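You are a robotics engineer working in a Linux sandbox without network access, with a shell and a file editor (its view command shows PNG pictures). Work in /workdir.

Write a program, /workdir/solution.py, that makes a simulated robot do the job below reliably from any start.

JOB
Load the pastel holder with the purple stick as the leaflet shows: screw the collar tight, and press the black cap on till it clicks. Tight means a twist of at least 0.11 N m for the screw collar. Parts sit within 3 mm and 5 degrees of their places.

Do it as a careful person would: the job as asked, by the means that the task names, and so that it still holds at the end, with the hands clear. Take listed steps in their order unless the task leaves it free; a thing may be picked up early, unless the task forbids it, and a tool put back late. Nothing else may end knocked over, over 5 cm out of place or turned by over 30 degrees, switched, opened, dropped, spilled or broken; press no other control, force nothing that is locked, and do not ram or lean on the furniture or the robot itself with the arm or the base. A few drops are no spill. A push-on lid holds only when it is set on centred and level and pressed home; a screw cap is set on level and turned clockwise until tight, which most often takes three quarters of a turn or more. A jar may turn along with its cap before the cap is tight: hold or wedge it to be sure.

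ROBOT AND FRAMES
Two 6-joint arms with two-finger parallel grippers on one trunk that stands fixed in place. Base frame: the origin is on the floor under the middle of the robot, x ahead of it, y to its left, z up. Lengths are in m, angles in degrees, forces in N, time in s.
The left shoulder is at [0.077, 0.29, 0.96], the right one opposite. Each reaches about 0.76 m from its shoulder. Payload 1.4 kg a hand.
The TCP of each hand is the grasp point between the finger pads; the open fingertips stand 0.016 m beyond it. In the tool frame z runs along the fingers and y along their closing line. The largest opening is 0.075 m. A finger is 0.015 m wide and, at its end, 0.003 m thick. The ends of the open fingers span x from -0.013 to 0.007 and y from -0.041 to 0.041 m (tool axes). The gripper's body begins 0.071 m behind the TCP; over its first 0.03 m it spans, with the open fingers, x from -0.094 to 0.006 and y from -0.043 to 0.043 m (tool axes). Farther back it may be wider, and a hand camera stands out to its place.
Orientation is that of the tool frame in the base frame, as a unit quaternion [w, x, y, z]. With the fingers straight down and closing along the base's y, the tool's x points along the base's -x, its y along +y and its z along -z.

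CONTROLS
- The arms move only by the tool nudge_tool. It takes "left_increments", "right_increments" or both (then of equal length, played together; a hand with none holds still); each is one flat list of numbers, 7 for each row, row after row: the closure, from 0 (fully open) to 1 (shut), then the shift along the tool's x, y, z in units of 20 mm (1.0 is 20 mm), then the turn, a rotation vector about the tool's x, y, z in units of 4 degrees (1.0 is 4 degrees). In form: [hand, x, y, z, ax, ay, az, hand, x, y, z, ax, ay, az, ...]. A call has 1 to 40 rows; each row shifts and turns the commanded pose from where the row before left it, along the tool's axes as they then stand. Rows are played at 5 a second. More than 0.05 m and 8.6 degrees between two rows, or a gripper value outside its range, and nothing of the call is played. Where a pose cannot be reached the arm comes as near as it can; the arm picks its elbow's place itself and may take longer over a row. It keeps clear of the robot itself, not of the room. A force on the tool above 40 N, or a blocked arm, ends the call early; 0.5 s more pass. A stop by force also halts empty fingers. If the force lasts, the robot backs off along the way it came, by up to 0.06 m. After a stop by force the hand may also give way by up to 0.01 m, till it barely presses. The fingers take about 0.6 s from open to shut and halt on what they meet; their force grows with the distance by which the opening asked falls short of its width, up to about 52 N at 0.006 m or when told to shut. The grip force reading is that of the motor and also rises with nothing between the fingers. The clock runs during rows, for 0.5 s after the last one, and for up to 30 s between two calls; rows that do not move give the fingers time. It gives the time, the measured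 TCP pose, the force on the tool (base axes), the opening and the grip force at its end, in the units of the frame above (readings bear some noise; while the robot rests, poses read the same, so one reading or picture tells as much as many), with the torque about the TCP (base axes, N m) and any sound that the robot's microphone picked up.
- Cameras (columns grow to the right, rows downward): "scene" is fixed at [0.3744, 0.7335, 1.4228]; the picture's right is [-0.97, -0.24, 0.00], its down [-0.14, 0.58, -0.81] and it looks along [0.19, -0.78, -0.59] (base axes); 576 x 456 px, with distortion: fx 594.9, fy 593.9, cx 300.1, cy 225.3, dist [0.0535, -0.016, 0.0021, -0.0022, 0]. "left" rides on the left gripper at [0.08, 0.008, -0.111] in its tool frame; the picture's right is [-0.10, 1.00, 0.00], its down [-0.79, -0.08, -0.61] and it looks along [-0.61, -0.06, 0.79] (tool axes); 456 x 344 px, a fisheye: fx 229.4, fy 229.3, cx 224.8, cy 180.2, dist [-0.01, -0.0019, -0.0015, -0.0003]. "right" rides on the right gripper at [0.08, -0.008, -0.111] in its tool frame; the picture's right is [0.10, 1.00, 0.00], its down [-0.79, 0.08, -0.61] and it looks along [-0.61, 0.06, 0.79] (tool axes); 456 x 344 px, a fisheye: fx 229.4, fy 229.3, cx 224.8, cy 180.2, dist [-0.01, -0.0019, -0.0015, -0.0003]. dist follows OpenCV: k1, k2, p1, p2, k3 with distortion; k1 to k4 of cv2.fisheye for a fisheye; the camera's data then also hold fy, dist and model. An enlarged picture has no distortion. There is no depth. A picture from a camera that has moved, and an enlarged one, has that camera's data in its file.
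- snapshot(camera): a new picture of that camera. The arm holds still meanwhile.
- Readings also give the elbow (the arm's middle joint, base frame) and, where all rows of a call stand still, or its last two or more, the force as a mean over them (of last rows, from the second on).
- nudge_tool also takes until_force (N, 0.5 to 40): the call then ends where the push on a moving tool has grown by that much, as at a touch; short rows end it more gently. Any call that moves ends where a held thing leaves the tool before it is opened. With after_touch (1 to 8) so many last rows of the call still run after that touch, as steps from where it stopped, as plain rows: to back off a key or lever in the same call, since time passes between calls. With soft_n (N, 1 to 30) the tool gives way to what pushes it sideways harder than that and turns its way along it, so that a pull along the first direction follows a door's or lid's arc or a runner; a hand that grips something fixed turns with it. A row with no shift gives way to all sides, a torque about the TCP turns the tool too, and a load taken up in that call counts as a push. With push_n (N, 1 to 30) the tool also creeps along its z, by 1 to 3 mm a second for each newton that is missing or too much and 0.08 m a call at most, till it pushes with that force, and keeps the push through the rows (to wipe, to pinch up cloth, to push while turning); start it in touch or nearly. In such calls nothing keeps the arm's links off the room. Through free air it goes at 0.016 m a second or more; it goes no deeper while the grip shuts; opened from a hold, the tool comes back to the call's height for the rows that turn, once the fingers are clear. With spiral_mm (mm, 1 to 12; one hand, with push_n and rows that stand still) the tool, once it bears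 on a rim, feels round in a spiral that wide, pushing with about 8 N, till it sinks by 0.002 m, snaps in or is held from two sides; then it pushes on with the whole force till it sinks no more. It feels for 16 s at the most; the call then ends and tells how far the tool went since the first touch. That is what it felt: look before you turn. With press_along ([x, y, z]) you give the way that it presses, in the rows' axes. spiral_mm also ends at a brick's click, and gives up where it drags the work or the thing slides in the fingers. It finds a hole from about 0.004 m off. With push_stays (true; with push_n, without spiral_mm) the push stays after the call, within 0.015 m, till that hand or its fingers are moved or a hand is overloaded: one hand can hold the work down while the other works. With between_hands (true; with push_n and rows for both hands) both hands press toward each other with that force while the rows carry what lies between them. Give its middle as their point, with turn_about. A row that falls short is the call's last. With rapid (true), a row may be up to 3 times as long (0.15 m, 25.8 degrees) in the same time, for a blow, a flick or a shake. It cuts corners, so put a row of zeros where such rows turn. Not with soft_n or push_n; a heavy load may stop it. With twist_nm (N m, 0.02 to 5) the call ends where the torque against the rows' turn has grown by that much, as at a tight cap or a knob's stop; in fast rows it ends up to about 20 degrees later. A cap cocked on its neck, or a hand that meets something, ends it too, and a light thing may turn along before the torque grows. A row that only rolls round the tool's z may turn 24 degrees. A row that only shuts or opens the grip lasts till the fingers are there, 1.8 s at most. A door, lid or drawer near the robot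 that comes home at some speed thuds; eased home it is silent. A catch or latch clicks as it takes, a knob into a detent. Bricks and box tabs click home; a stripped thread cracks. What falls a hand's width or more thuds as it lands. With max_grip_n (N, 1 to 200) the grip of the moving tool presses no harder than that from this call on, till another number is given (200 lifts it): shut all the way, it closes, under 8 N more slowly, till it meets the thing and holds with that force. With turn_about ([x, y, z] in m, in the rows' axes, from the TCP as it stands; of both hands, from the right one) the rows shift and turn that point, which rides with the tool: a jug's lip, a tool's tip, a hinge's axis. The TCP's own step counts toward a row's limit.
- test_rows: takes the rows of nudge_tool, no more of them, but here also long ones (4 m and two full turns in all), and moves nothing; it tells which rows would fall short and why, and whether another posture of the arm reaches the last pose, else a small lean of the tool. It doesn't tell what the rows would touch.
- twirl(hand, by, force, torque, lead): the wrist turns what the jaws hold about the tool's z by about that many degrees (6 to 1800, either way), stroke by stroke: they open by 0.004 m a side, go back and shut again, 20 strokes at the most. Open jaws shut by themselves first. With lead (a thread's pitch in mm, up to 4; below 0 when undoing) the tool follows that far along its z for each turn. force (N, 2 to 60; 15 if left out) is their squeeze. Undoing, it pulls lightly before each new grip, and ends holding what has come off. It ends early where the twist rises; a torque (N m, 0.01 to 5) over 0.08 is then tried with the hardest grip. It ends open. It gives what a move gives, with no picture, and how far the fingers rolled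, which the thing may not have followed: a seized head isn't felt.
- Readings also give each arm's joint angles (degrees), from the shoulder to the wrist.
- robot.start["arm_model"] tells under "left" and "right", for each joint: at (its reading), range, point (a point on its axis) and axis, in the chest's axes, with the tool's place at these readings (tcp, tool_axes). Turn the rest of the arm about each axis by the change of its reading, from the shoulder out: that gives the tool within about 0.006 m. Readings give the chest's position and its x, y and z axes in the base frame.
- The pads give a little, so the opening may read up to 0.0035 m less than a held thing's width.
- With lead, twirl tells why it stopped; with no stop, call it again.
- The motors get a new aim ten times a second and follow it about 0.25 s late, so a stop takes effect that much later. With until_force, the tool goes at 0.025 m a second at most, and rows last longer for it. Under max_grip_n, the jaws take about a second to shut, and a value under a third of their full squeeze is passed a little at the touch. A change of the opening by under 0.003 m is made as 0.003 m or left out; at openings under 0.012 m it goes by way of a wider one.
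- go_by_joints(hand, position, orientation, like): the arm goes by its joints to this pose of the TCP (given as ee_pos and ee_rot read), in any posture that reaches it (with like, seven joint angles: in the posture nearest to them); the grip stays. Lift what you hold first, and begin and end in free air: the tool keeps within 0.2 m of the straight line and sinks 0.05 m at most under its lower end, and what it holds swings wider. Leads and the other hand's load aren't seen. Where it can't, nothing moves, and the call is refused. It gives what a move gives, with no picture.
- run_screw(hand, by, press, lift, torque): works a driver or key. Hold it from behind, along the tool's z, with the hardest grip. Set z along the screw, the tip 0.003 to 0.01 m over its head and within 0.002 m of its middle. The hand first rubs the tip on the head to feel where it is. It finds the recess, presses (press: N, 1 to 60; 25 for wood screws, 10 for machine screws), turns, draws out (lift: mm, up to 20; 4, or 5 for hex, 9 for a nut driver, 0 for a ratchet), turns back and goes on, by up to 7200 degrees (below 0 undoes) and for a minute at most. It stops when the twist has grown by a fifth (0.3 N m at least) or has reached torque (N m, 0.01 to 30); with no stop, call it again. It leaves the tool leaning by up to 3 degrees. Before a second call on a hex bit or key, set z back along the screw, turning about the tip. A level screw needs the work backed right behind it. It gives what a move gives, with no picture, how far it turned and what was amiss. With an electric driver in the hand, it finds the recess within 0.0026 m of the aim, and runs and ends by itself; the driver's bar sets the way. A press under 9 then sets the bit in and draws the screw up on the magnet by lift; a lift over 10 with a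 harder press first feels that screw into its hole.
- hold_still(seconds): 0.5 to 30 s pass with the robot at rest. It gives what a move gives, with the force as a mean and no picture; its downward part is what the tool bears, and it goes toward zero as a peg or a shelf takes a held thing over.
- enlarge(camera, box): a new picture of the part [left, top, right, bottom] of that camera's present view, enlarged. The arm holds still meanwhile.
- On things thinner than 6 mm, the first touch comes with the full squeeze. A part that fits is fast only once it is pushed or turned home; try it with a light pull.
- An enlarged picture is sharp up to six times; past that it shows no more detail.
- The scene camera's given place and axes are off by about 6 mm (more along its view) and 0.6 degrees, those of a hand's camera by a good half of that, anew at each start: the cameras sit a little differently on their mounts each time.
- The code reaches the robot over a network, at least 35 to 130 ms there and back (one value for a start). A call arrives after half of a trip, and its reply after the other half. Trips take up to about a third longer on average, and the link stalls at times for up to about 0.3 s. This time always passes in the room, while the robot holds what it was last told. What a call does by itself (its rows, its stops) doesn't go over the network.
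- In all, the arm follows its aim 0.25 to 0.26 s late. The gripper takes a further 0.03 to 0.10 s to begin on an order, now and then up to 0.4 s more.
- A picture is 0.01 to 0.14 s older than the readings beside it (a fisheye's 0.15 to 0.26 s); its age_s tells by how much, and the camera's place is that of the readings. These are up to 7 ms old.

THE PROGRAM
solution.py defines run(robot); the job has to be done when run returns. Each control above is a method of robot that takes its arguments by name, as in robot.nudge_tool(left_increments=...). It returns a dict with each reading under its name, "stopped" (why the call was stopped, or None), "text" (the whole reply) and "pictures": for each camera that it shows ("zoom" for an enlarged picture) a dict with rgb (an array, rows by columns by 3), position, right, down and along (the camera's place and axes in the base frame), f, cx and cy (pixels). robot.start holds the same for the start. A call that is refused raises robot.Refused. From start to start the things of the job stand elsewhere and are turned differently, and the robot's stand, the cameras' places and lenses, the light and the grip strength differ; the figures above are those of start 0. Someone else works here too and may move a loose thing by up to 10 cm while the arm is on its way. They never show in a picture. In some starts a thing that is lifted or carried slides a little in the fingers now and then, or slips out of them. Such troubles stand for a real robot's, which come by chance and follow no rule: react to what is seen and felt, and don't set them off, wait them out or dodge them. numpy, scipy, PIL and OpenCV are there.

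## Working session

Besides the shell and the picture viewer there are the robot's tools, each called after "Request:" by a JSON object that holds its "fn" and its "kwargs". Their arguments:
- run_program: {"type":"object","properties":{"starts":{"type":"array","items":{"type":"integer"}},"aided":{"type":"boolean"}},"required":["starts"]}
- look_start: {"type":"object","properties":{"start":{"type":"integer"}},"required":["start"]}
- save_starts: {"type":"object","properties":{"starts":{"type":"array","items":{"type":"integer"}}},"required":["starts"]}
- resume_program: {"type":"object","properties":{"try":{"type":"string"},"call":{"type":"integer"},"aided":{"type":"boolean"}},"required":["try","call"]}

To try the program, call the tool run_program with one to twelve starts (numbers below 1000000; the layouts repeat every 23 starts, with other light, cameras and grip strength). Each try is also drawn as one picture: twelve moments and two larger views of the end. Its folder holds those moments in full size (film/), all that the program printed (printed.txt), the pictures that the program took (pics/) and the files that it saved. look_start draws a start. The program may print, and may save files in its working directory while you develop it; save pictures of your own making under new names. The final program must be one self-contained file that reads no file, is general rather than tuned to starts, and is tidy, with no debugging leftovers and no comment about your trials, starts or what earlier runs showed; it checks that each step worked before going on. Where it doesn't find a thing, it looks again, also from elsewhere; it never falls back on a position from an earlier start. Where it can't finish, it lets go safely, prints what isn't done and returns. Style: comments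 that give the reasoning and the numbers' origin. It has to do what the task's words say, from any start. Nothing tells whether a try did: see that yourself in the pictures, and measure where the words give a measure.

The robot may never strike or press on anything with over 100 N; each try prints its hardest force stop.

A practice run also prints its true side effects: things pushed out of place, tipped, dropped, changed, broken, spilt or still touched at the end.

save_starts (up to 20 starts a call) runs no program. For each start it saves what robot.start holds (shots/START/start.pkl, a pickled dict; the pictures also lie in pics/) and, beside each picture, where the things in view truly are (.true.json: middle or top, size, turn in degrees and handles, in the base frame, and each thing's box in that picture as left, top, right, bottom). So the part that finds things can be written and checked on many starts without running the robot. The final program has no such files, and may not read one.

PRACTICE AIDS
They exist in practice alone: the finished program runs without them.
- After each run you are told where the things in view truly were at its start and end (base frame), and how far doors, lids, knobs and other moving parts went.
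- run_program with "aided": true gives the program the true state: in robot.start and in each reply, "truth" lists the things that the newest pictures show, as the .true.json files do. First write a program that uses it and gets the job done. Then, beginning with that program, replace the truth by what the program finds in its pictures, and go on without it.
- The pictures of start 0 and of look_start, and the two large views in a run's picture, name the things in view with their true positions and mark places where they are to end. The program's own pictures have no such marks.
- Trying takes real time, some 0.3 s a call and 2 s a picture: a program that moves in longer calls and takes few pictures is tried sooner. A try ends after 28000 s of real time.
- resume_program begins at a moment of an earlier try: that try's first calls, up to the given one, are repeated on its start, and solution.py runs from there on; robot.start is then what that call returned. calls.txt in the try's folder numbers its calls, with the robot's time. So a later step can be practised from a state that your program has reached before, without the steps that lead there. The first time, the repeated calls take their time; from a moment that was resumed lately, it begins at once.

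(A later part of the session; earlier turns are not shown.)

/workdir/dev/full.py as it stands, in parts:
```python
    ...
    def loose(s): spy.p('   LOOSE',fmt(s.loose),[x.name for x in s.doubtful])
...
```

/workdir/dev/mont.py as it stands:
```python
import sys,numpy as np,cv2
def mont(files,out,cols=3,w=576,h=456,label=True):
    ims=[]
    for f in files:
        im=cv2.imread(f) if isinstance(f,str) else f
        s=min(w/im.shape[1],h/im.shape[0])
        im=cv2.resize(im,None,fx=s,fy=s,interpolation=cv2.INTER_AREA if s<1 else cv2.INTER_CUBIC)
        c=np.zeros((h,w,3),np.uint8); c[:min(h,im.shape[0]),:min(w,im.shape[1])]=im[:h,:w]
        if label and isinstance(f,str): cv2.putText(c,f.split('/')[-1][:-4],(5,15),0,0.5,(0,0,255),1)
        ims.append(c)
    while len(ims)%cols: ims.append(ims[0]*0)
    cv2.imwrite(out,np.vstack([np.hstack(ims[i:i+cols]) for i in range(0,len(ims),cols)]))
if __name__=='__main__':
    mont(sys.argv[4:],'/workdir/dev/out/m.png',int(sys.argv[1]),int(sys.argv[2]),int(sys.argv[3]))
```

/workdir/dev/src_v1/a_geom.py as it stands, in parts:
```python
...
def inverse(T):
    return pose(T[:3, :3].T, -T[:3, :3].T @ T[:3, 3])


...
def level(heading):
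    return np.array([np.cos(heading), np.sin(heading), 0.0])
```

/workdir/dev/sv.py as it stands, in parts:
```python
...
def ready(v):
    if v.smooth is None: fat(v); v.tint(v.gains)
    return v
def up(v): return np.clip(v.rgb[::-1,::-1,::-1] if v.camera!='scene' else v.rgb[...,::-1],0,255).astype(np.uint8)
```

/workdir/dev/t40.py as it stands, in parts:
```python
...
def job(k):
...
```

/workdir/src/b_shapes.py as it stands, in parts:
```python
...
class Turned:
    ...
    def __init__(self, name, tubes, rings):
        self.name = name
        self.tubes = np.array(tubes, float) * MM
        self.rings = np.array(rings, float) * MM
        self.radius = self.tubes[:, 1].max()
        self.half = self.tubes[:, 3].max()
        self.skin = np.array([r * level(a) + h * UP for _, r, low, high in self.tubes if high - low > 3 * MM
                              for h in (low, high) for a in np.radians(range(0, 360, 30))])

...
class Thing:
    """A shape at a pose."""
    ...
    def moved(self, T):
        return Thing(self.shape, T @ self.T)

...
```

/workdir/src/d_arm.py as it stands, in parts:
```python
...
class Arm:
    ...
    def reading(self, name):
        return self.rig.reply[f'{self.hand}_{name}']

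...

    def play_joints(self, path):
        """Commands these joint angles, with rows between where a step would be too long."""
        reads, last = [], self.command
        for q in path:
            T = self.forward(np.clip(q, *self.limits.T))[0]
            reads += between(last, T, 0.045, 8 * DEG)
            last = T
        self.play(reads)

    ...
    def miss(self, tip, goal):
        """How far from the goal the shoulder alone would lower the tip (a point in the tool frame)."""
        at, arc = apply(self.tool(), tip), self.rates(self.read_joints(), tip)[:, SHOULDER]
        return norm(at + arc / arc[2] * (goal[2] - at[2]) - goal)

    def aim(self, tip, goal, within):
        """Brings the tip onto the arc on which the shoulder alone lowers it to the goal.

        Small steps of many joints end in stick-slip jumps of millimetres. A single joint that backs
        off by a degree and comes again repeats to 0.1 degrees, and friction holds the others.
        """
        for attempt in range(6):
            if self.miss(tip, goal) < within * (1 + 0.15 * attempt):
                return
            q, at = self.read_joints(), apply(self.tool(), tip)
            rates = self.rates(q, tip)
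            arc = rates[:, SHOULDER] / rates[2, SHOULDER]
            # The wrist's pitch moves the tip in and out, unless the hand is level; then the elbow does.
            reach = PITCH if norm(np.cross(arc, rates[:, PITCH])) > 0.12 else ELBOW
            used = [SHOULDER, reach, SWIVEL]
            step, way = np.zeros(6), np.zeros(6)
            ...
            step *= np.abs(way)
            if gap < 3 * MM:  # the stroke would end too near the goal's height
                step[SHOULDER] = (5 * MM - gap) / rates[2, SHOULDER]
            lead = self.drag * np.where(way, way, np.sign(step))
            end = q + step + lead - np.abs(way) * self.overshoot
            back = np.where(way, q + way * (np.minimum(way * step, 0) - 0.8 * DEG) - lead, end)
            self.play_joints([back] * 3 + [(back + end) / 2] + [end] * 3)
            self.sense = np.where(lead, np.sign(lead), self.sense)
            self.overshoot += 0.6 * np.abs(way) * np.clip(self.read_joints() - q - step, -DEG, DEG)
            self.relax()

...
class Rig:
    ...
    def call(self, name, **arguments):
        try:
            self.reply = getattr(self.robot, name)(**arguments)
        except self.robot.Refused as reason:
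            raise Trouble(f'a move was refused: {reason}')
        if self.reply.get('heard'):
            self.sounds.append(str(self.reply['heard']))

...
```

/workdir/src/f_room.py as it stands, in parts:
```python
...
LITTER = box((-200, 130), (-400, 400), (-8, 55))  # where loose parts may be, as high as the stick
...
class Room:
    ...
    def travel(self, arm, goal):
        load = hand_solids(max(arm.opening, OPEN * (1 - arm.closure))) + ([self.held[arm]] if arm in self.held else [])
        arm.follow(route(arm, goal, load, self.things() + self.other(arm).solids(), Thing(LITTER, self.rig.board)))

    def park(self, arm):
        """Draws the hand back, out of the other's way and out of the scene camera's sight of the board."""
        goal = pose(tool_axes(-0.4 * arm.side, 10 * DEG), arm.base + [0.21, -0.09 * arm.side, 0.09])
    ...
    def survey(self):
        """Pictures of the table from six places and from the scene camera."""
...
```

Request:
{"fn": "run_program", "kwargs": {"starts": [15,3], "aided": true}}

```text
start 15: the program ran to its end; ended at 206 s after 88 calls; force stops 0; side effects: none; picture: runs/029_start15/film.png
truly, at the start (base frame, m): collet middle [0.556, -0.129, 0.762], turned -23.0 degrees; purple pastel stick middle [0.416, 0.071, 0.775], turned 81.0 degrees; screw collar middle [0.47, -0.3, 0.755], turned 111.0 degrees; holder cap middle [0.397, -0.244, 0.762], turned -45.0 degrees; orange pastel stick middle [0.487, 0.025, 0.775], turned -90.0 degrees; teal pastel stick middle [0.487, 0.125, 0.775], turned -90.0 degrees; holder barrel middle [0.517, -0.05, 0.8], turned -90.0 degrees; loading board middle [0.487, -0.05, 0.76], turned -90.0 degrees
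truly, at the end (base frame, m): collet middle [0.556, -0.129, 0.762], turned -23.0 degrees; purple pastel stick middle [0.416, 0.071, 0.775], turned 81.0 degrees; screw collar middle [0.47, -0.3, 0.755], turned 111.0 degrees; holder cap middle [0.397, -0.244, 0.762], turned -45.0 degrees; teal pastel stick middle [0.487, 0.125, 0.775], turned -90.0 degrees; orange pastel stick middle [0.487, 0.025, 0.775], turned -90.0 degrees; holder barrel middle [0.517, -0.05, 0.8], turned -90.0 degrees; loading board middle [0.487, -0.05, 0.76], turned -90.0 degrees; holder leaflet middle [0.768, -0.078, 0.873], turned -91.0 degrees; yellow painting shirt middle [0.472, 0.585, 0.764], its own corners (two of the hem, then the upper outer ends) [[0.447, 0.612, 0.741], [0.434, 0.564, 0.742], [0.496, 0.494, 0.741], [0.377, 0.663, 0.743]], the middle of its top edge [0.474, 0.626, 0.741], 25% lying open; orange duster middle [0.649, -0.589, 0.755], its own corners [[0.668, -0.563, 0.741], [0.679, -0.647, 0.741], [0.608, -0.541, 0.741], [0.593, -0.478, 0.741]], 35% lying open

start 3: the program ran to its end; ended at 201 s after 88 calls; force stops 0; side effects: none; picture: runs/029_start3/film.png
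truly, at the start (base frame, m): collet middle [0.475, -0.028, 0.762], turned -131.0 degrees; purple pastel stick middle [0.391, 0.175, 0.775], turned 81.0 degrees; screw collar middle [0.483, -0.09, 0.763], turned 124.0 degrees; holder cap middle [0.567, -0.114, 0.762], turned -97.0 degrees; orange pastel stick middle [0.487, 0.125, 0.775], turned -90.0 degrees; holder barrel middle [0.517, 0.05, 0.8], turned -90.0 degrees; loading board middle [0.487, 0.05, 0.76], turned -90.0 degrees; teal pastel stick middle [0.487, 0.225, 0.775], turned -90.0 degrees
truly, at the end (base frame, m): collet middle [0.475, -0.028, 0.762], turned -131.0 degrees; purple pastel stick middle [0.358, 0.16, 0.751], turned 120.0 degrees; screw collar middle [0.483, -0.09, 0.763], turned 124.0 degrees; holder cap middle [0.57, -0.114, 0.762], turned -8.0 degrees; teal pastel stick middle [0.487, 0.225, 0.775], turned -90.0 degrees; orange pastel stick middle [0.487, 0.125, 0.775], turned -90.0 degrees; loading board middle [0.487, 0.05, 0.76], turned -90.0 degrees; holder barrel middle [0.517, 0.05, 0.8], turned -90.0 degrees; orange duster middle [0.649, -0.489, 0.755], its own corners [[0.668, -0.463, 0.741], [0.679, -0.547, 0.741], [0.608, -0.441, 0.741], [0.593, -0.378, 0.741]], 35% lying open; holder leaflet middle [0.772, 0.026, 0.873], turned -98.0 degrees
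```

```bash
cd /workdir; cat runs/029*/log.txt | cut -c1-300
```

```text
A 0 mean [ 0.01 -0.    0.03 -0.17 -0.11  0.  ] sd [0.07 0.03 0.07 0.19 0.06 0.02] | [-0.05 -0.   -0.18 -0.44 -0.29 -0.09 -0.19  0.21 -0.18 -0.47 -0.11 -0.28  0.08 -0.38]
A 1 mean [-0.03  0.    0.31 -0.01 -0.19  0.  ] sd [0.07 0.04 0.18 0.05 0.18 0.03] | [ 0.51  0.3   0.56  0.38  0.32  0.4   0.44  0.24  0.36  0.33  0.06  0.23 -0.16  0.36]
B 0 mean [ 0.02 -0.    0.04 -0.2   0.01  0.  ] sd [0.04 0.02 0.06 0.22 0.15 0.04] | [-0.13 -0.15 -0.64 -0.15 -0.22 -0.01 -0.22 -0.13 -0.3  -0.65 -0.13  0.21 -0.04 -0.25]
B 1 mean [-0.    0.    0.39 -0.06 -0.21  0.  ] sd [0.07 0.03 0.36 0.08 0.13 0.02] | [ 0.23  0.71  0.4   0.05  0.28 -0.24 -0.09  0.03  0.24  0.61  0.78  0.8   0.99  0.64]
C 0 mean [ 0.02 -0.    0.08 -0.21  0.02  0.01] sd [0.03 0.02 0.1  0.2  0.14 0.06] | [-0.13 -0.27 -0.15 -0.3  -0.08 -0.28  0.14  0.23 -0.18 -0.46 -0.34 -0.37 -0.28 -0.51]
C 1 mean [-0.03  0.    0.42 -0.06 -0.17 -0.  ] sd [0.09 0.03 0.38 0.1  0.14 0.03] | [ 0.05 -0.01 -0.13  0.08 -0.02  0.18  0.61  0.72  0.81  0.97  0.92  0.54  0.78  0.37]
D 0 mean [ 0.04 -0.01  0.26 -0.52 -0.22  0.01] sd [0.07 0.03 0.21 0.21 0.12 0.06] | [-0.49 -0.68 -0.77 -0.72 -0.92 -0.4  -0.12 -0.64 -0.31 -0.63 -0.21 -0.48 -0.42 -0.55]
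D 1 mean [-0.02  0.    0.1  -0.02 -0.53  0.  ] sd [0.05 0.03 0.22 0.07 0.12 0.03] | [ 0.15  0.31  0.48  0.13  0.27  0.05  0.29  0.16 -0.48  0.05 -0.01 -0.01 -0.07  0.1 ]
E 0 mean [ 0.17 -0.01  0.55 -0.67  0.02  0.04] sd [0.07 0.02 0.16 0.22 0.08 0.05] | [-0.77 -0.76 -0.35 -0.32 -0.66 -0.98 -0.9  -0.86 -0.35 -0.55 -0.89 -0.91 -0.56 -0.52]
E 1 mean [-0.01  0.    0.55 -0.02 -0.26 -0.  ] sd [0.08 0.05 0.23 0.05 0.22 0.03] | [ 0.69  0.49  0.47  0.63  0.52  0.67  0.85  0.62  0.85  0.54  0.48  0.51  0.55 -0.16]
F 0 mean [ 0.13 -0.01  0.63 -0.68 -0.08  0.02] sd [0.06 0.02 0.19 0.14 0.11 0.04] | [-0.58 -0.32 -0.69 -0.67 -0.78 -0.67 -0.7  -0.75 -0.66 -0.96 -0.64 -0.71 -0.84 -0.57]
F 1 mean [-0.    0.    0.33 -0.13 -0.23  0.  ] sd [0.07 0.03 0.17 0.17 0.11 0.03] | [0.12 0.14 0.18 0.5  0.78 0.34 0.29 0.35 0.42 0.2  0.46 0.36 0.14 0.39]
A 0 mean [ 0.01 -0.    0.02 -0.23  0.1   0.  ] sd [0.03 0.02 0.04 0.21 0.09 0.03] | [-0.59  0.29 -0.16 -0.09 -0.15 -0.39 -0.39 -0.07 -0.14 -0.37 -0.51 -0.13 -0.24 -0.29]
A 1 mean [-0.    0.    0.17  0.   -0.15  0.  ] sd [0.05 0.02 0.09 0.02 0.13 0.02] | [0.38 0.06 0.12 0.25 0.04 0.21 0.2  0.22 0.16 0.23 0.12 0.07 0.1  0.2 ]
B 0 mean [ 0.02 -0.01  0.09 -0.26  0.08  0.  ] sd [0.03 0.03 0.1  0.13 0.11 0.03] | [-0.43 -0.15  0.03 -0.22 -0.32 -0.15 -0.29 -0.28 -0.24 -0.24 -0.25 -0.16 -0.36 -0.52]
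B 1 mean [-0.01  0.01  0.2  -0.01 -0.3   0.  ] sd [0.07 0.03 0.14 0.05 0.2  0.02] | [0.11 0.   0.16 0.09 0.34 0.15 0.13 0.25 0.22 0.18 0.22 0.19 0.11 0.6 ]
C 0 mean [ 0.02 -0.    0.18 -0.33  0.18  0.  ] sd [0.02 0.03 0.13 0.16 0.14 0.02] | [-0.29 -0.18 -0.3  -0.21 -0.32 -0.49 -0.15 -0.46 -0.38 -0.16 -0.47 -0.48 -0.67 -0.1 ]
C 1 mean [-0.02  0.01  0.23 -0.02 -0.35 -0.  ] sd [0.04 0.03 0.15 0.05 0.14 0.02] | [ 0.31 -0.14  0.16  0.17  0.18  0.17  0.34  0.12  0.33  0.14  0.25  0.5   0.39  0.35]
D 0 mean [ 0.04 -0.01  0.44 -0.82 -0.09  0.  ] sd [0.03 0.02 0.13 0.14 0.09 0.06] | [-1.   -0.62 -0.65 -0.87 -0.55 -0.79 -0.91 -0.95 -1.03 -0.77 -0.93 -0.88 -0.73 -0.87]
D 1 mean [-0.02  0.01  0.01 -0.01 -0.67  0.  ] sd [0.04 0.04 0.09 0.04 0.13 0.02] | [-0.11  0.1  -0.01 -0.18  0.07 -0.06 -0.11  0.03  0.11  0.11  0.11  0.05  0.04  0.01]
E 0 mean [ 0.16 -0.01  0.66 -0.71  0.05  0.02] sd [0.05 0.03 0.09 0.09 0.08 0.03] | [-0.72 -0.85 -0.57 -0.74 -0.85 -0.6  -0.7  -0.75 -0.74 -0.77 -0.58 -0.65 -0.65 -0.83]
E 1 mean [-0.03 -0.    0.42 -0.01 -0.49 -0.  ] sd [0.05 0.03 0.13 0.04 0.11 0.03] | [0.55 0.66 0.39 0.39 0.46 0.41 0.53 0.62 0.31 0.2  0.4  0.41 0.23 0.33]
F 0 mean [ 0.22 -0.01  0.78 -0.71  0.11  0.1 ] sd [0.06 0.03 0.1  0.11 0.11 0.1 ] | [-0.61 -0.52 -0.73 -0.56 -0.79 -0.63 -0.69 -0.79 -0.76 -0.86 -0.76 -0.79 -0.52 -0.88]
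F 1 mean [-0.03  0.01 -0.07 -0.01 -0.48 -0.  ] sd [0.03 0.04 0.24 0.05 0.14 0.04] | [ 0.38  0.09  0.14  0.23  0.21 -0.25  0.01 -0.04 -0.21 -0.15 -0.31 -0.24 -0.41 -0.41]
```

```bash
cd /workdir/runs/025_start15; sed -n 275,400p log.txt | grep -v "< miss\|barrel\[\|collet\[" | cut -c1-170
```

```text
> take right collar[ 459.2 -280.6  755.5][ -0.1  -0.  100. ] T[-4.2  2.4  4.3] z[ 52.7 -30.4 -79.3] x[-68.7  39.7 -60.9] #155
   #156 t236 l [ 280.6  190.5 1011.3] F [-1.2 -0.5 -0.1] M [-0.03, 0.02, -0.01] op 75/0  
   #157 t240 r [ 453.9 -289.2  791.2] F [-0.8 -1.  -0.9] M [-0.02, 0.04, 0.01] op 52/0  
  < calibrate 50 cpu 0.0
> confirm right collar[ 459.2 -280.6  755.5][ -0.1  -0.  100. ] #158
  REFIT 17 collar[ 458.9 -281.8  755.5][ -0.  -0. 100.] (80.6768, 0.6890)
< confirm collar[ 458.9 -281.8  755.5][ -0.  -0. 100.] cpu 0.1
   #160 t242 r [ 458.5 -295.2  780.5] F [ 0.1 -0.7  0.5] M [0.0, 0.03, -0.02] op 52/0  
> confirm right collar[ 458.9 -281.8  755.5][ -0.  -0. 100.] #160
  REFIT 18 collar[ 459.5 -282.3  755.5][ -0.   0. 100.] (56.3369, 0.5867)
< confirm collar[ 459.5 -282.3  755.5][ -0.   0. 100.] cpu 0.1
   #162 t244 r [ 466.9 -297.2  761.7] F [ 0.3 -0.8 -0.1] M [0.02, -0.05, 0.0] op 52/0  
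   #163 t246 r [ 473.9 -297.8  764.9] F [ 0.1 -0.5 -0.3] M [0.01, 0.01, 0.03] op 52/0  
   #164 t247 r [ 474.  -298.2  764.9] F [-0.4 -0.2 -0. ] M [0.02, 0.01, -0.05] op 52/0  
   #165 t249 r [ 475.  -299.   765.6] F [ 0.3 -0.4 -0.1] M [0.1, -0.02, 0.05] op 52/0  
   #166 t250 r [ 475.  -298.7  765.6] F [ 0.2 -0.   0.2] M [0.0, 0.02, -0.01] op 52/0  
   #167 t252 r [ 470.  -299.7  755.7] F [-0.9 -0.1  1.8] M [0.03, -0.05, -0.04] op 52/0  
   #168 t254 r [ 470.2 -300.1  756. ] F [ 1.  -0.  -0.3] M [0.01, 0.0, -0.05] op 52/0  
  < sink 0.0007 cpu 0.0
   #169 t256 r [ 470.1 -300.2  756. ] F [ 1.3  0.6 -0.3] M [0.01, 0.0, 0.0] op 33/23  
   #170 t258 r [ 471.6 -300.3  796.7] F [-0.5 -0.9 -0.7] M [-0.01, -0.08, 0.0] op 33/23  
< take None cpu 0.4
> insert right T[-4.2 -2.4  4.3] z[ 52.7  30.4 -79.3] x[-68.7 -39.7 -60.9] #170
   #171 t262 r [514.6 -56.5 936.2] F [ 1.9  1.2 -0.1] M [-0.01, 0.03, -0.02] op 32/25  
   #172 t264 r [513.1 -56.  923.7] F [-0.2 -0.5 -0.8] M [0.04, 0.07, 0.01] op 32/25  
  < calibrate 83 cpu 0.0
   #174 t267 l [468.7  26.8 991. ] F [ 0.8 -0.2  0. ] M [0.04, -0.01, 0.02] op 75/0  
  < calibrate 64 cpu 0.0
  FIT 19 [23.9 61.1 51.9 33.1]
        collar[503.1 -36.  919.5][  1.1   0.4 100. ] true [512. -56. 906.] 2
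        stick[508.5 -31.3 868. ][-2.3 -2.6 99.9] true [517. -51. 868.] 2
   #178 t270 r [518.1 -53.2 926.7] F [ 0.1  0.3 -0.5] M [0.07, -0.04, 0.0] op 32/25  
   #179 t271 r [518.2 -53.4 926.6] F [ 0.6  0.8 -0.1] M [0.0, 0.03, -0.01] op 32/24  
   #180 t273 r [516.2 -54.  909.3] F [-2.  -0.9 -1.1] M [0.0, 0.01, 0.02] op 32/25  
   #181 t274 r [516.3 -54.2 909.4] F [-0.5  0.3 -0.3] M [0.05, -0.01, -0.03] op 32/25  
  < sink -0.0028 cpu 0.0
   #182 t276 r [516.6 -54.1 897.9] F [-1.8 -0.5 -0.7] M [0.0, 0.02, 0.01] op 32/25  
  FIT 20 [21.5 68.1  8.   0. ]
        collar[505.8 -34.4 891.7][ 9.   4.9 99.5] true [516. -54. 880.] 2
        stick[506.8 -32.7 867.2][-2.  -3.7 99.9] true [516. -52. 868.] 3
   #185 t279 r [517.4 -54.1 899. ] F [ 2.3  1.1 -1.1] M [0.04, -0.02, 0.02] op 32/25  
   #186 t280 r [517.4 -54.5 898.4] F [1.7 0.8 0. ] M [-0.01, 0.05, -0.02] op 32/25  
   #187 t282 r [516.8 -54.  899.6] F [ 2.7  1.1 -0.6] M [0.01, -0.02, 0.03] op 32/25  
   #188 t283 r [516.8 -54.2 899.1] F [ 0.2  0.3 -0.1] M [0.02, -0.03, -0.01] op 32/25  
   #189 t285 r [516.8 -53.8 899.8] F [ 2.5  1.  -0.6] M [-0.03, 0.06, 0.0] op 32/25  
   #190 t287 r [516.5 -53.5 899.3] F [-1.  -0.8 -0.3] M [0.03, -0.05, -0.02] op 32/25  
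  FIT 21 [31.1 72.6 14.4  9.5]
        collar[506.4 -33.1 899.2][ 9.9  5.4 99.4] true [515. -53. 881.] 2
        stick[509.2 -32.2 865. ][-2.2 -3.3 99.9] true [516. -51. 868.] 3
   #193 t290 r [515.4 -57.5 912.3] F [-0.5  0.5 -0.3] M [-0.04, 0.03, 0.02] op 32/25  
  FIT 22 [28.3 73.6 46.  17.8]
        collar[503.5 -36.4 910.7][  0.8  -0.9 100. ] true [515. -55. 894.] 4
        stick[509.1 -31.1 864.4][-5.4 -5.1 99.7] true [518. -50. 867.] 0
   #196 t292 r [519.5 -53.8 915.6] F [ 1.1  0.8 -0. ] M [0.05, -0.04, -0.01] op 32/25  
   #197 t294 r [519.5 -53.7 915.5] F [ 0.4 -0.   0. ] M [0.0, -0.03, 0.01] op 32/25  
   #198 t296 r [518.1 -54.1 904.3] F [-0.8 -0.3  0.9] M [0.01, 0.0, -0.03] op 32/26  
   #199 t297 r [518.1 -54.1 904.6] F [-0.1  0.4 -0.2] M [0.0, -0.02, 0.01] op 32/24  
  < sink -0.0012 cpu 0.0
   #200 t299 r [517.2 -54.3 891.6] F [ 0.8 -0.3  0.1] M [0.05, 0.01, 0.0] op 32/25  
  FIT 23 [32.7 60.5  3.7  7.2]
        collar[506.2 -34.8 888.5][  0.7   0.  100. ] true [518. -54. 874.] 4
        stick[509.3 -30.3 864.4][-4.8 -4.4 99.8] true [517. -52. 868.] 4
   #203 t302 r [518.6 -51.7 893.2] F [ 1.3  0.8 -0.3] M [0.02, -0.05, 0.02] op 32/25  
   #204 t303 r [518.8 -52.  893.1] F [ 0.8  0.5 -0.3] M [0.05, 0.01, 0.02] op 32/25  
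   #205 t305 r [520.3 -51.6 894.1] F [ 1.   0.4 -0.1] M [0.06, 0.0, 0.04] op 32/25  
   #206 t306 r [520.2 -51.7 894. ] F [-0.2 -0.2 -0.6] M [0.04, -0.03, 0.01] op 32/25  
   #207 t308 r [518.2 -52.  892.7] F [ 0.3  0.4 -0.2] M [0.04, 0.03, -0.01] op 32/25  
   #208 t309 r [518.1 -51.7 892.7] F [ 0.   0.2 -0.2] M [0.0, -0.02, 0.02] op 32/25  
   #209 t311 r [518.  -51.8 892.6] F [-0.4 -0.4 -0.4] M [0.06, -0.03, 0.03] op 32/25  
   #210 t312 r [517.9 -51.8 892.5] F [-0.2 -0.4 -0.1] M [0.0, -0.05, -0.02] op 32/25  
   #211 t315 r [518.8 -51.7 892.9] F [ 0.2  0.6 -0. ] M [0.02, 0.0, 0.0] op 32/25  
   #212 t316 r [518.7 -51.5 892.8] F [ 0.8  0.3 -0. ] M [0.03, -0.02, -0.02] op 32/25  
  FIT 24 [23.6 63.4  2.6 12.1]
        collar[507.5 -32.  890.9][-7.  -6.2 99.6] true [518. -49. 875.] 4
        stick[511.5 -31.4 864.4][-4.4 -3.9 99.8] true [518. -50. 868.] 1
   #215 t318 r [517.  -52.2 882.3] F [-1.   0.3  1. ] M [-0.02, 0.07, 0.02] op 32/25  
   #216 t319 r [517.3 -52.4 882.7] F [-0.6 -0.  -0. ] M [0.01, 0.0, 0.02] op 32/24  
  < sink -0.0020 cpu 0.0
   #217 t322 r [523.8 -46.9 882.3] F [-2.5 -1.1  4.6] M [-0.01, -0.05, 0.01] op 32/25  
   #218 t323 r [523.8 -48.5 878.4] F [-1.1 -0.7  1.6] M [-0.02, 0.02, -0.01] op 40/0  
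   #219 t324 r [523.8 -48.6 878.3] F [-0.3 -0.3  1. ] M [0.04, 0.02, 0.04] op 50/0  
   #220 t327 r [512.9 -56.6 925.5] F [ 0.  -0.5  0.4] M [0.0, -0.01, -0.03] op 50/0  
< insert None cpu 2.1
> sits collar #220
> seat_of collar #220
  FIT 25 [61.5 87.9  0.  64.9]
        collar[507.2 -30.5 864. ][ -0.8  -0.7 100. ] true [517. -50. 865.] 0
        stick[507.3 -30.6 867.2][  1.    0.2 100. ] true [517. -50. 867.] 0
< seat_of (collar[507.2 -30.5 864. ][ -0.8  -0.7 100. ], 0.0643) cpu 0.3
   TRUE collet [517. -50. 851.] y-16 t0 | stick [517. -50. 867.] y63 t0 | collar [517. -50. 865.] y166 t0 | cap [ 395. -246.  762.] y-138 t90 | barrel [517. -50. 800.] y-
< sits True cpu 0.3
   TRUE collet [517. -50. 851.] y-16 t0 | stick [517. -50. 867.] y63 t0 | collar [517. -50. 865.] y166 t0 | cap [ 395. -246.  762.] y-138 t90 | barrel [517. -50. 800.] y-
< fit None cpu 3.6
```

```bash
cd /workdir; python dev/mont.py 1 1120 560 runs/025_start15/fit019.jpg runs/025_start15/fit023.jpg; grep -h "^   #17[0-2]\|^   #16[89]" runs/025_start15/log.txt; grep -i "slid\|slip" -r runs/025_start15/*.txt | head
```

```text
   #168 t254 r [ 470.2 -300.1  756. ] F [ 1.  -0.  -0.3] M [0.01, 0.0, -0.05] op 52/0  
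   #169 t256 r [ 470.1 -300.2  756. ] F [ 1.3  0.6 -0.3] M [0.01, 0.0, 0.0] op 33/23  
   #170 t258 r [ 471.6 -300.3  796.7] F [-0.5 -0.9 -0.7] M [-0.01, -0.08, 0.0] op 33/23  
   #171 t262 r [514.6 -56.5 936.2] F [ 1.9  1.2 -0.1] M [-0.01, 0.03, -0.02] op 32/25  
   #172 t264 r [513.1 -56.  923.7] F [-0.2 -0.5 -0.8] M [0.04, 0.07, 0.01] op 32/25  
```

View /workdir/dev/out/m.png

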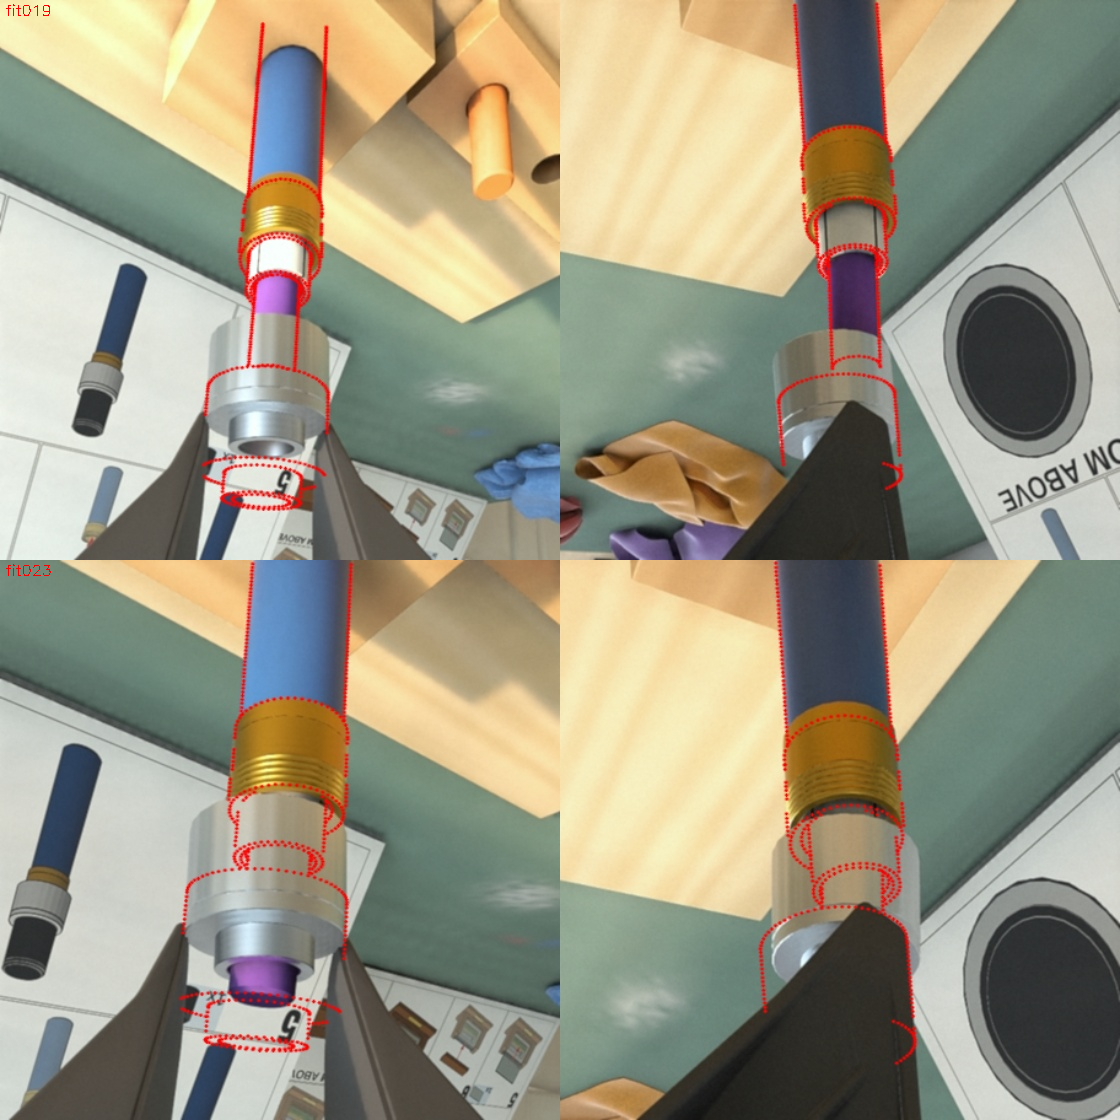

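```bash
cd /workdir; python - <<'E'
import re
def sub(fn,a,b,n=1):
    s=open(fn).read(); assert s.count(a)>=1,(fn,a); assert n!=1 or s.count(a)==1,(fn,a,s.count(a)); open(fn,'w').write(s.replace(a,b))
sub('src/b_shapes.py','''        self.skin = np.array([r * level(a) + h * UP for _, r, low, high in self.tubes if high - low > 3 * MM
                              for h in (low, high) for a in np.radians(range(0, 360, 30))])''',
'''        rims = {(r, h) for _, r, low, high in self.tubes for h in (low, high) if high - low > 3 * MM or abs(h) == self.half}
        self.skin = np.array([r * level(a) + h * UP for r, h in sorted(rims) for a in np.radians(range(0, 360, 30))])''')
sub('src/d_arm.py','''    def play_joints(self, path):''','''    def rebase(self):
        """Rows are relative, and long arcs leave the robot's command millimetres from the one kept here."""
        x, y, z, w = Rotation.from_matrix(self.command[:3, :3]).as_quat()
        try:
            self.rig.call('go_by_joints', hand=self.hand, position=self.command[:3, 3].tolist(),
                          orientation=[float(v) for v in (w, x, y, z)], like=list(self.reading('joint angles')))
        except Trouble as trouble:
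            print(trouble)

    def play_joints(self, path):''')
sub('src/d_arm.py','''        for attempt in range(6):
            if self.miss(tip, goal) < within * (1 + 0.15 * attempt):''','''        for attempt in range(8):
            if self.miss(tip, goal) < within * (1 + 0.1 * attempt):''')
sub('src/d_arm.py','self.overshoot += 0.6 *','self.overshoot += 0.3 *')
sub('src/d_arm.py','repeats to 0.1 degrees','repeats to 0.2 degrees')
sub('src/f_room.py','''Thing(LITTER, self.rig.board)))

    def park''','''Thing(LITTER, self.rig.board)))
        arm.rebase()

    def park''')
E
cd dev; cat sv.py | head -40; (python t40.py 0 1 2 3 4 5 6 7 8 9 10 11 > /tmp/a.txt &  python t40.py 12 13 14 15 16 17 18 19 20 21 22 > /tmp/b.txt; wait); cat /tmp/a.txt /tmp/b.txt
```

```text
from dbg import *
def path(k): return '/workdir/runs/%s_start%d'%('023' if k<12 else '024',k)
def survey(k):
    fn='/tmp/sv%d.pkl'%k
    if not os.path.exists(fn):
        board,out=undump(path(k)+'/survey.pkl'); tr={}
        for o in out[::-1]: tr.update(o[3] or {})
        _,j=unck(None,path(k)[14:]+'/ck_surveyed.pkl'); th=[x for x in j.things()[1:] if x.shape is not LEAFLET]
        off=board[:3,3]-np.r_[tr['loading board']['centre'][:2],BOARD_Z]
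        whole={}; gains={}; zooms={}; old={t:v.T for t,s,v,_ in out if s is None}
        for t,s,v,_ in out:
            if s=='raw':
                fat(v); gains[t]=white_balance(v); v.tint(gains[t])
                doubt = np.sqrt(np.trace(v.cov[3:, 3:]) + np.trace(v.cov[:3, :3]) / 0.3 ** 2) * v.focal[0]
                info,n=locate_camera(v,lambda eye: board_edges(board,eye),wood_step,np.geomspace(np.clip(2*doubt,4,40),3,4),th)
                v.cov=np.linalg.inv(np.linalg.inv(v.cov)+info); v.gains=gains[t]; v.tint(1/v.gains); v.rgb=np.round(v.rgb); whole[t]=slim(v)
            elif s is not None:
                w=whole[t]; D=w.T@inverse(w.given)@v.given@inverse(v.T); v.T=D@v.T; v.screens=[x.moved(D) if t!='s' else x for x in v.screens]; v.gains=gains[t]; zooms[t,s]=v
        at={s:np.array(tr[n]['centre'])+off for s,n in NAMES.items()}
        dump((board,whole,zooms,at,tr),fn)
    board,whole,zooms,at,tr=undump(fn)
    for v in whole.values(): ready(v)
    return board,whole,zooms,at,tr
def ready(v):
    if v.smooth is None: fat(v); v.tint(v.gains)
    return v
def up(v): return np.clip(v.rgb[::-1,::-1,::-1] if v.camera!='scene' else v.rgb[...,::-1],0,255).astype(np.uint8)
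 0: collet 0.0 l-45 (1s) |  stick 0.0 l-45 (0s) | collar 0.2 l-60 (1s) | [l 45 30..-70] [l 40 0..-40] cap 0.9 l-90 (1s) | 
 1: collet 0.0 r-38 (2s) |  stick 0.0 l-38 (1s) | collar 0.2 l-15 (1s) | [l 35 45..-70] [l 30 -15..-55] cap 1.8 r+75 RELAY (3s) cap 0.2 l-75 (1s) | 
 2: collet 0.0 r-38 (1s) |  stick 0.0 r-38 (1s) | collar 0.2 r-30 (1s) | [r 45 90..-25] [l 40 -15..-55] cap 0.5 r-90 (1s) | 
 3: collet 0.0 r-38 (1s) |  stick 0.0 l-38 (1s) | collar 0.2 l-30 (1s) | [l 45 30..-85] [l 30 -15..-55] cap 0.8 r-60 (1s) | 
 4: collet 0.0 r-45 (1s) |  stick 0.0 l-37 (1s) | collar 1.3 r-135 RELAY (3s) collar 0.1 r-82 (1s) | [l 45 30..-85] [l 30 -15..-55] cap 0.4 r-90 (1s) | 
 5: collet 0.0 r-38 (1s) |  stick 0.0 l-37 (1s) | collar 0.3 r-45 (1s) | [r 45 90..-25] [l 35 -15..-55] cap 1.6 r-90 RELAY (3s) cap 0.1 r-82 (1s) | 
 6: collet 0.0 r-38 (1s) |  stick 0.0 r-38 (1s) | collar 0.2 r-38 (1s) | [r 45 80..-35] [r 35 55..15] cap 0.8 r+60 (0s) | 
 7: collet 0.0 r-38 (1s) |  stick 0.0 r-38 (1s) | collar 0.2 r-37 (1s) | [r 45 80..-35] [r 35 55..15] cap 0.5 r-68 (1s) | 
 8: collet inf l+135 (2s) |  stick 0.0 l-45 (1s) | collar 0.3 l-45 (1s) | [r 45 80..-20] [l 40 -10..-50] cap 0.8 r-90 (0s) | 
 9: collet inf l+135 (2s) |  stick 0.0 l-38 (1s) | collar 0.2 l-30 (1s) | [l 45 30..-85] [l 30 -15..-55] cap 2.4 r+120 RELAY (3s) cap 0.2 r-82 (1s) | 
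10: collet 0.0 r-38 (1s) |  stick 0.0 l-38 (1s) | collar 0.2 r-38 (1s) | [l 45 30..-85] [l 30 -15..-55] cap 1.1 r+53 (1s) | 
11: collet 0.0 r-38 (1s) |  stick 0.0 r-38 (1s) | collar 0.2 r-15 (1s) | [r 35 95..-20] [l 40 -15..-55] cap 0.4 r-82 (1s) | 
12: collet 0.1 r-45 (1s) |  stick 0.0 l-37 (1s) | collar 0.2 l-30 (1s) | [l 45 30..-85] [l 30 -15..-55] cap 0.4 l-60 (1s) | 
13: collet 0.0 l-38 (1s) |  stick 0.0 l-37 (1s) | collar 0.3 r-45 (1s) | [l 35 40..-75] [l 30 -15..-55] cap 0.6 l+45 (1s) | 
14: collet 0.0 r-38 (1s) |  stick 0.0 l-38 (1s) | collar 0.2 l-15 (1s) | [l 35 35..-80] [l 30 -15..-55] cap 0.7 l+52 (1s) | 
15: collet 0.0 r-38 (1s) |  stick 0.0 r-38 (2s) | collar 0.2 r-30 (1s) | [r 45 90..-25] [l 40 -15..-55] cap 0.3 r-82 (1s) | 
16: collet 0.0 l-38 (1s) |  stick 0.0 l-38 (1s) | collar 0.0 l-45 (1s) | [l 35 45..-70] [l 30 -15..-55] cap inf l+135 (3s) | 
17: collet 0.0 r-38 (1s) |  stick 0.0 l-38 (1s) | collar 0.2 r-30 (1s) | [r 45 90..-25] [l 35 -15..-55] cap 0.6 r+60 (1s) | 
18: collet 0.0 r-37 (1s) |  stick 0.0 r-38 (1s) | collar 0.2 r-37 (1s) | [r 45 85..-30] [r 40 65..25] cap inf l+135 (2s) | 
19: collet 0.0 r-38 (1s) |  stick 0.0 l-45 (1s) | collar 0.2 r-38 (1s) | [r 45 90..-25] [l 40 -15..-55] cap 0.3 r-82 (1s) | 
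20: collet 0.0 l-45 (1s) |  stick 0.0 l-45 (1s) | collar 0.2 r-45 (1s) | [r 45 80..-20] [l 40 -10..-50] cap 0.3 r-90 (1s) | 
21: collet 0.0 r-45 (1s) |  stick 0.0 l-45 (1s) | collar 0.3 r-45 (1s) | [r 45 80..-20] [l 40 -10..-50] cap inf l+135 (2s) | 
22: collet 0.0 r-38 (1s) |  stick 0.0 l-30 (1s) | collar 0.2 l-30 (1s) | [l 45 30..-85] [l 30 -15..-55] cap 2.0 l+45 RELAY (3s) cap 0.2 r-82 (1s) | 
```

```bash
cd /workdir/dev; cat > t52.py <<'E'
from t40 import *
ims=[]
for k,s in ((8,COLLET),(9,COLLET),(16,CAP),(18,CAP),(21,CAP),(22,CAP)):
    j=job(k); b=j.rig.board
    print(k,'board',b[:3,3]*1e3,'leaflet',(j.leaflet[:3,3]-b[:3,3])*1e3,[fmt(p.moved(inverse(b))) for p in j.loose.values()])
    _,w,z,at,tr=survey(k)
    vs=[v for (t,sh),v in z.items() if sh is s]
    v=vs[len(vs)//2-1] if len(vs)>1 else vs[0]
    ims.append(cv2.resize(up(ready(v)),(400,400))); cv2.putText(ims[-1],str(k),(5,25),0,1,(0,0,255),2)
cv2.imwrite('out/m.png',np.vstack([np.hstack(ims[:3]),np.hstack(ims[3:])]))
E
python t52.py
```

```text
8 board [537.   0. 748.] leaflet [159. -21.  -8.] ['collet[-138. -147.    2.][-100.    -0.1    0. ]', 'stick[-69.  147.   27.5][  0.   0. 100.]', 'collar[-98.  -37.   15.5][  0.   0. 100.]', 'cap[ -27.  -123.    13.9][ 86.7 -49.8   0. ]']
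9 board [487.  50. 748.] leaflet [ 195. -130.   -8.] ['collet[ -25. -245.    2.][   1. -100.    0.]', 'stick[-66.  123.   27.5][  0.   0. 100.]', 'collar[-93.  -92.   15.5][  0.   0. 100.]', 'cap[  86.  -184.    13.4][ 70.8 -70.6   0. ]']
16 board [437. 100. 748.] leaflet [224.  77.  -8.] ['collet[  75. -193.   14.][  0.   0. 100.]', 'stick[ 30.  102.   27.5][  0.   0. 100.]', 'collar[ -68. -234.   12.][ -0.9 -30.2  95.3]', 'cap[85.  -1.  13.7][98.5 17.2  0. ]']
18 board [537. -50. 748.] leaflet [180. -79.  -8.] ['collet[ -71. -162.   14.][  0.   0. 100.]', 'stick[-74.  113.   27.5][  0.   0. 100.]', 'collar[ -12.  -173.    15.5][  0.   0. 100.]', 'cap[-20.  -37.   13.6][-20.  98.   0.]']
21 board [537.   0. 748.] leaflet [156.  -0.  -8.] ['collet[  16. -121.   14.][  0.   0. 100.]', 'stick[-29.  164.   27.5][  0.   0. 100.]', 'collar[ -15.  -210.    15.5][  0.   0. 100.]', 'cap[-130.  -103.     5.7][16.6 98.6  0. ]']
22 board [487.  50. 748.] leaflet [177. -90.  -8.] ['collet[-18. -50.  14.][  0.   0. 100.]', 'stick[ 29.  141.   27.5][  0.   0. 100.]', 'collar[-64.  -20.   15.5][  0.   0. 100.]', 'cap[  98.  -122.    13.8][-91.1  41.2   0. ]']
```

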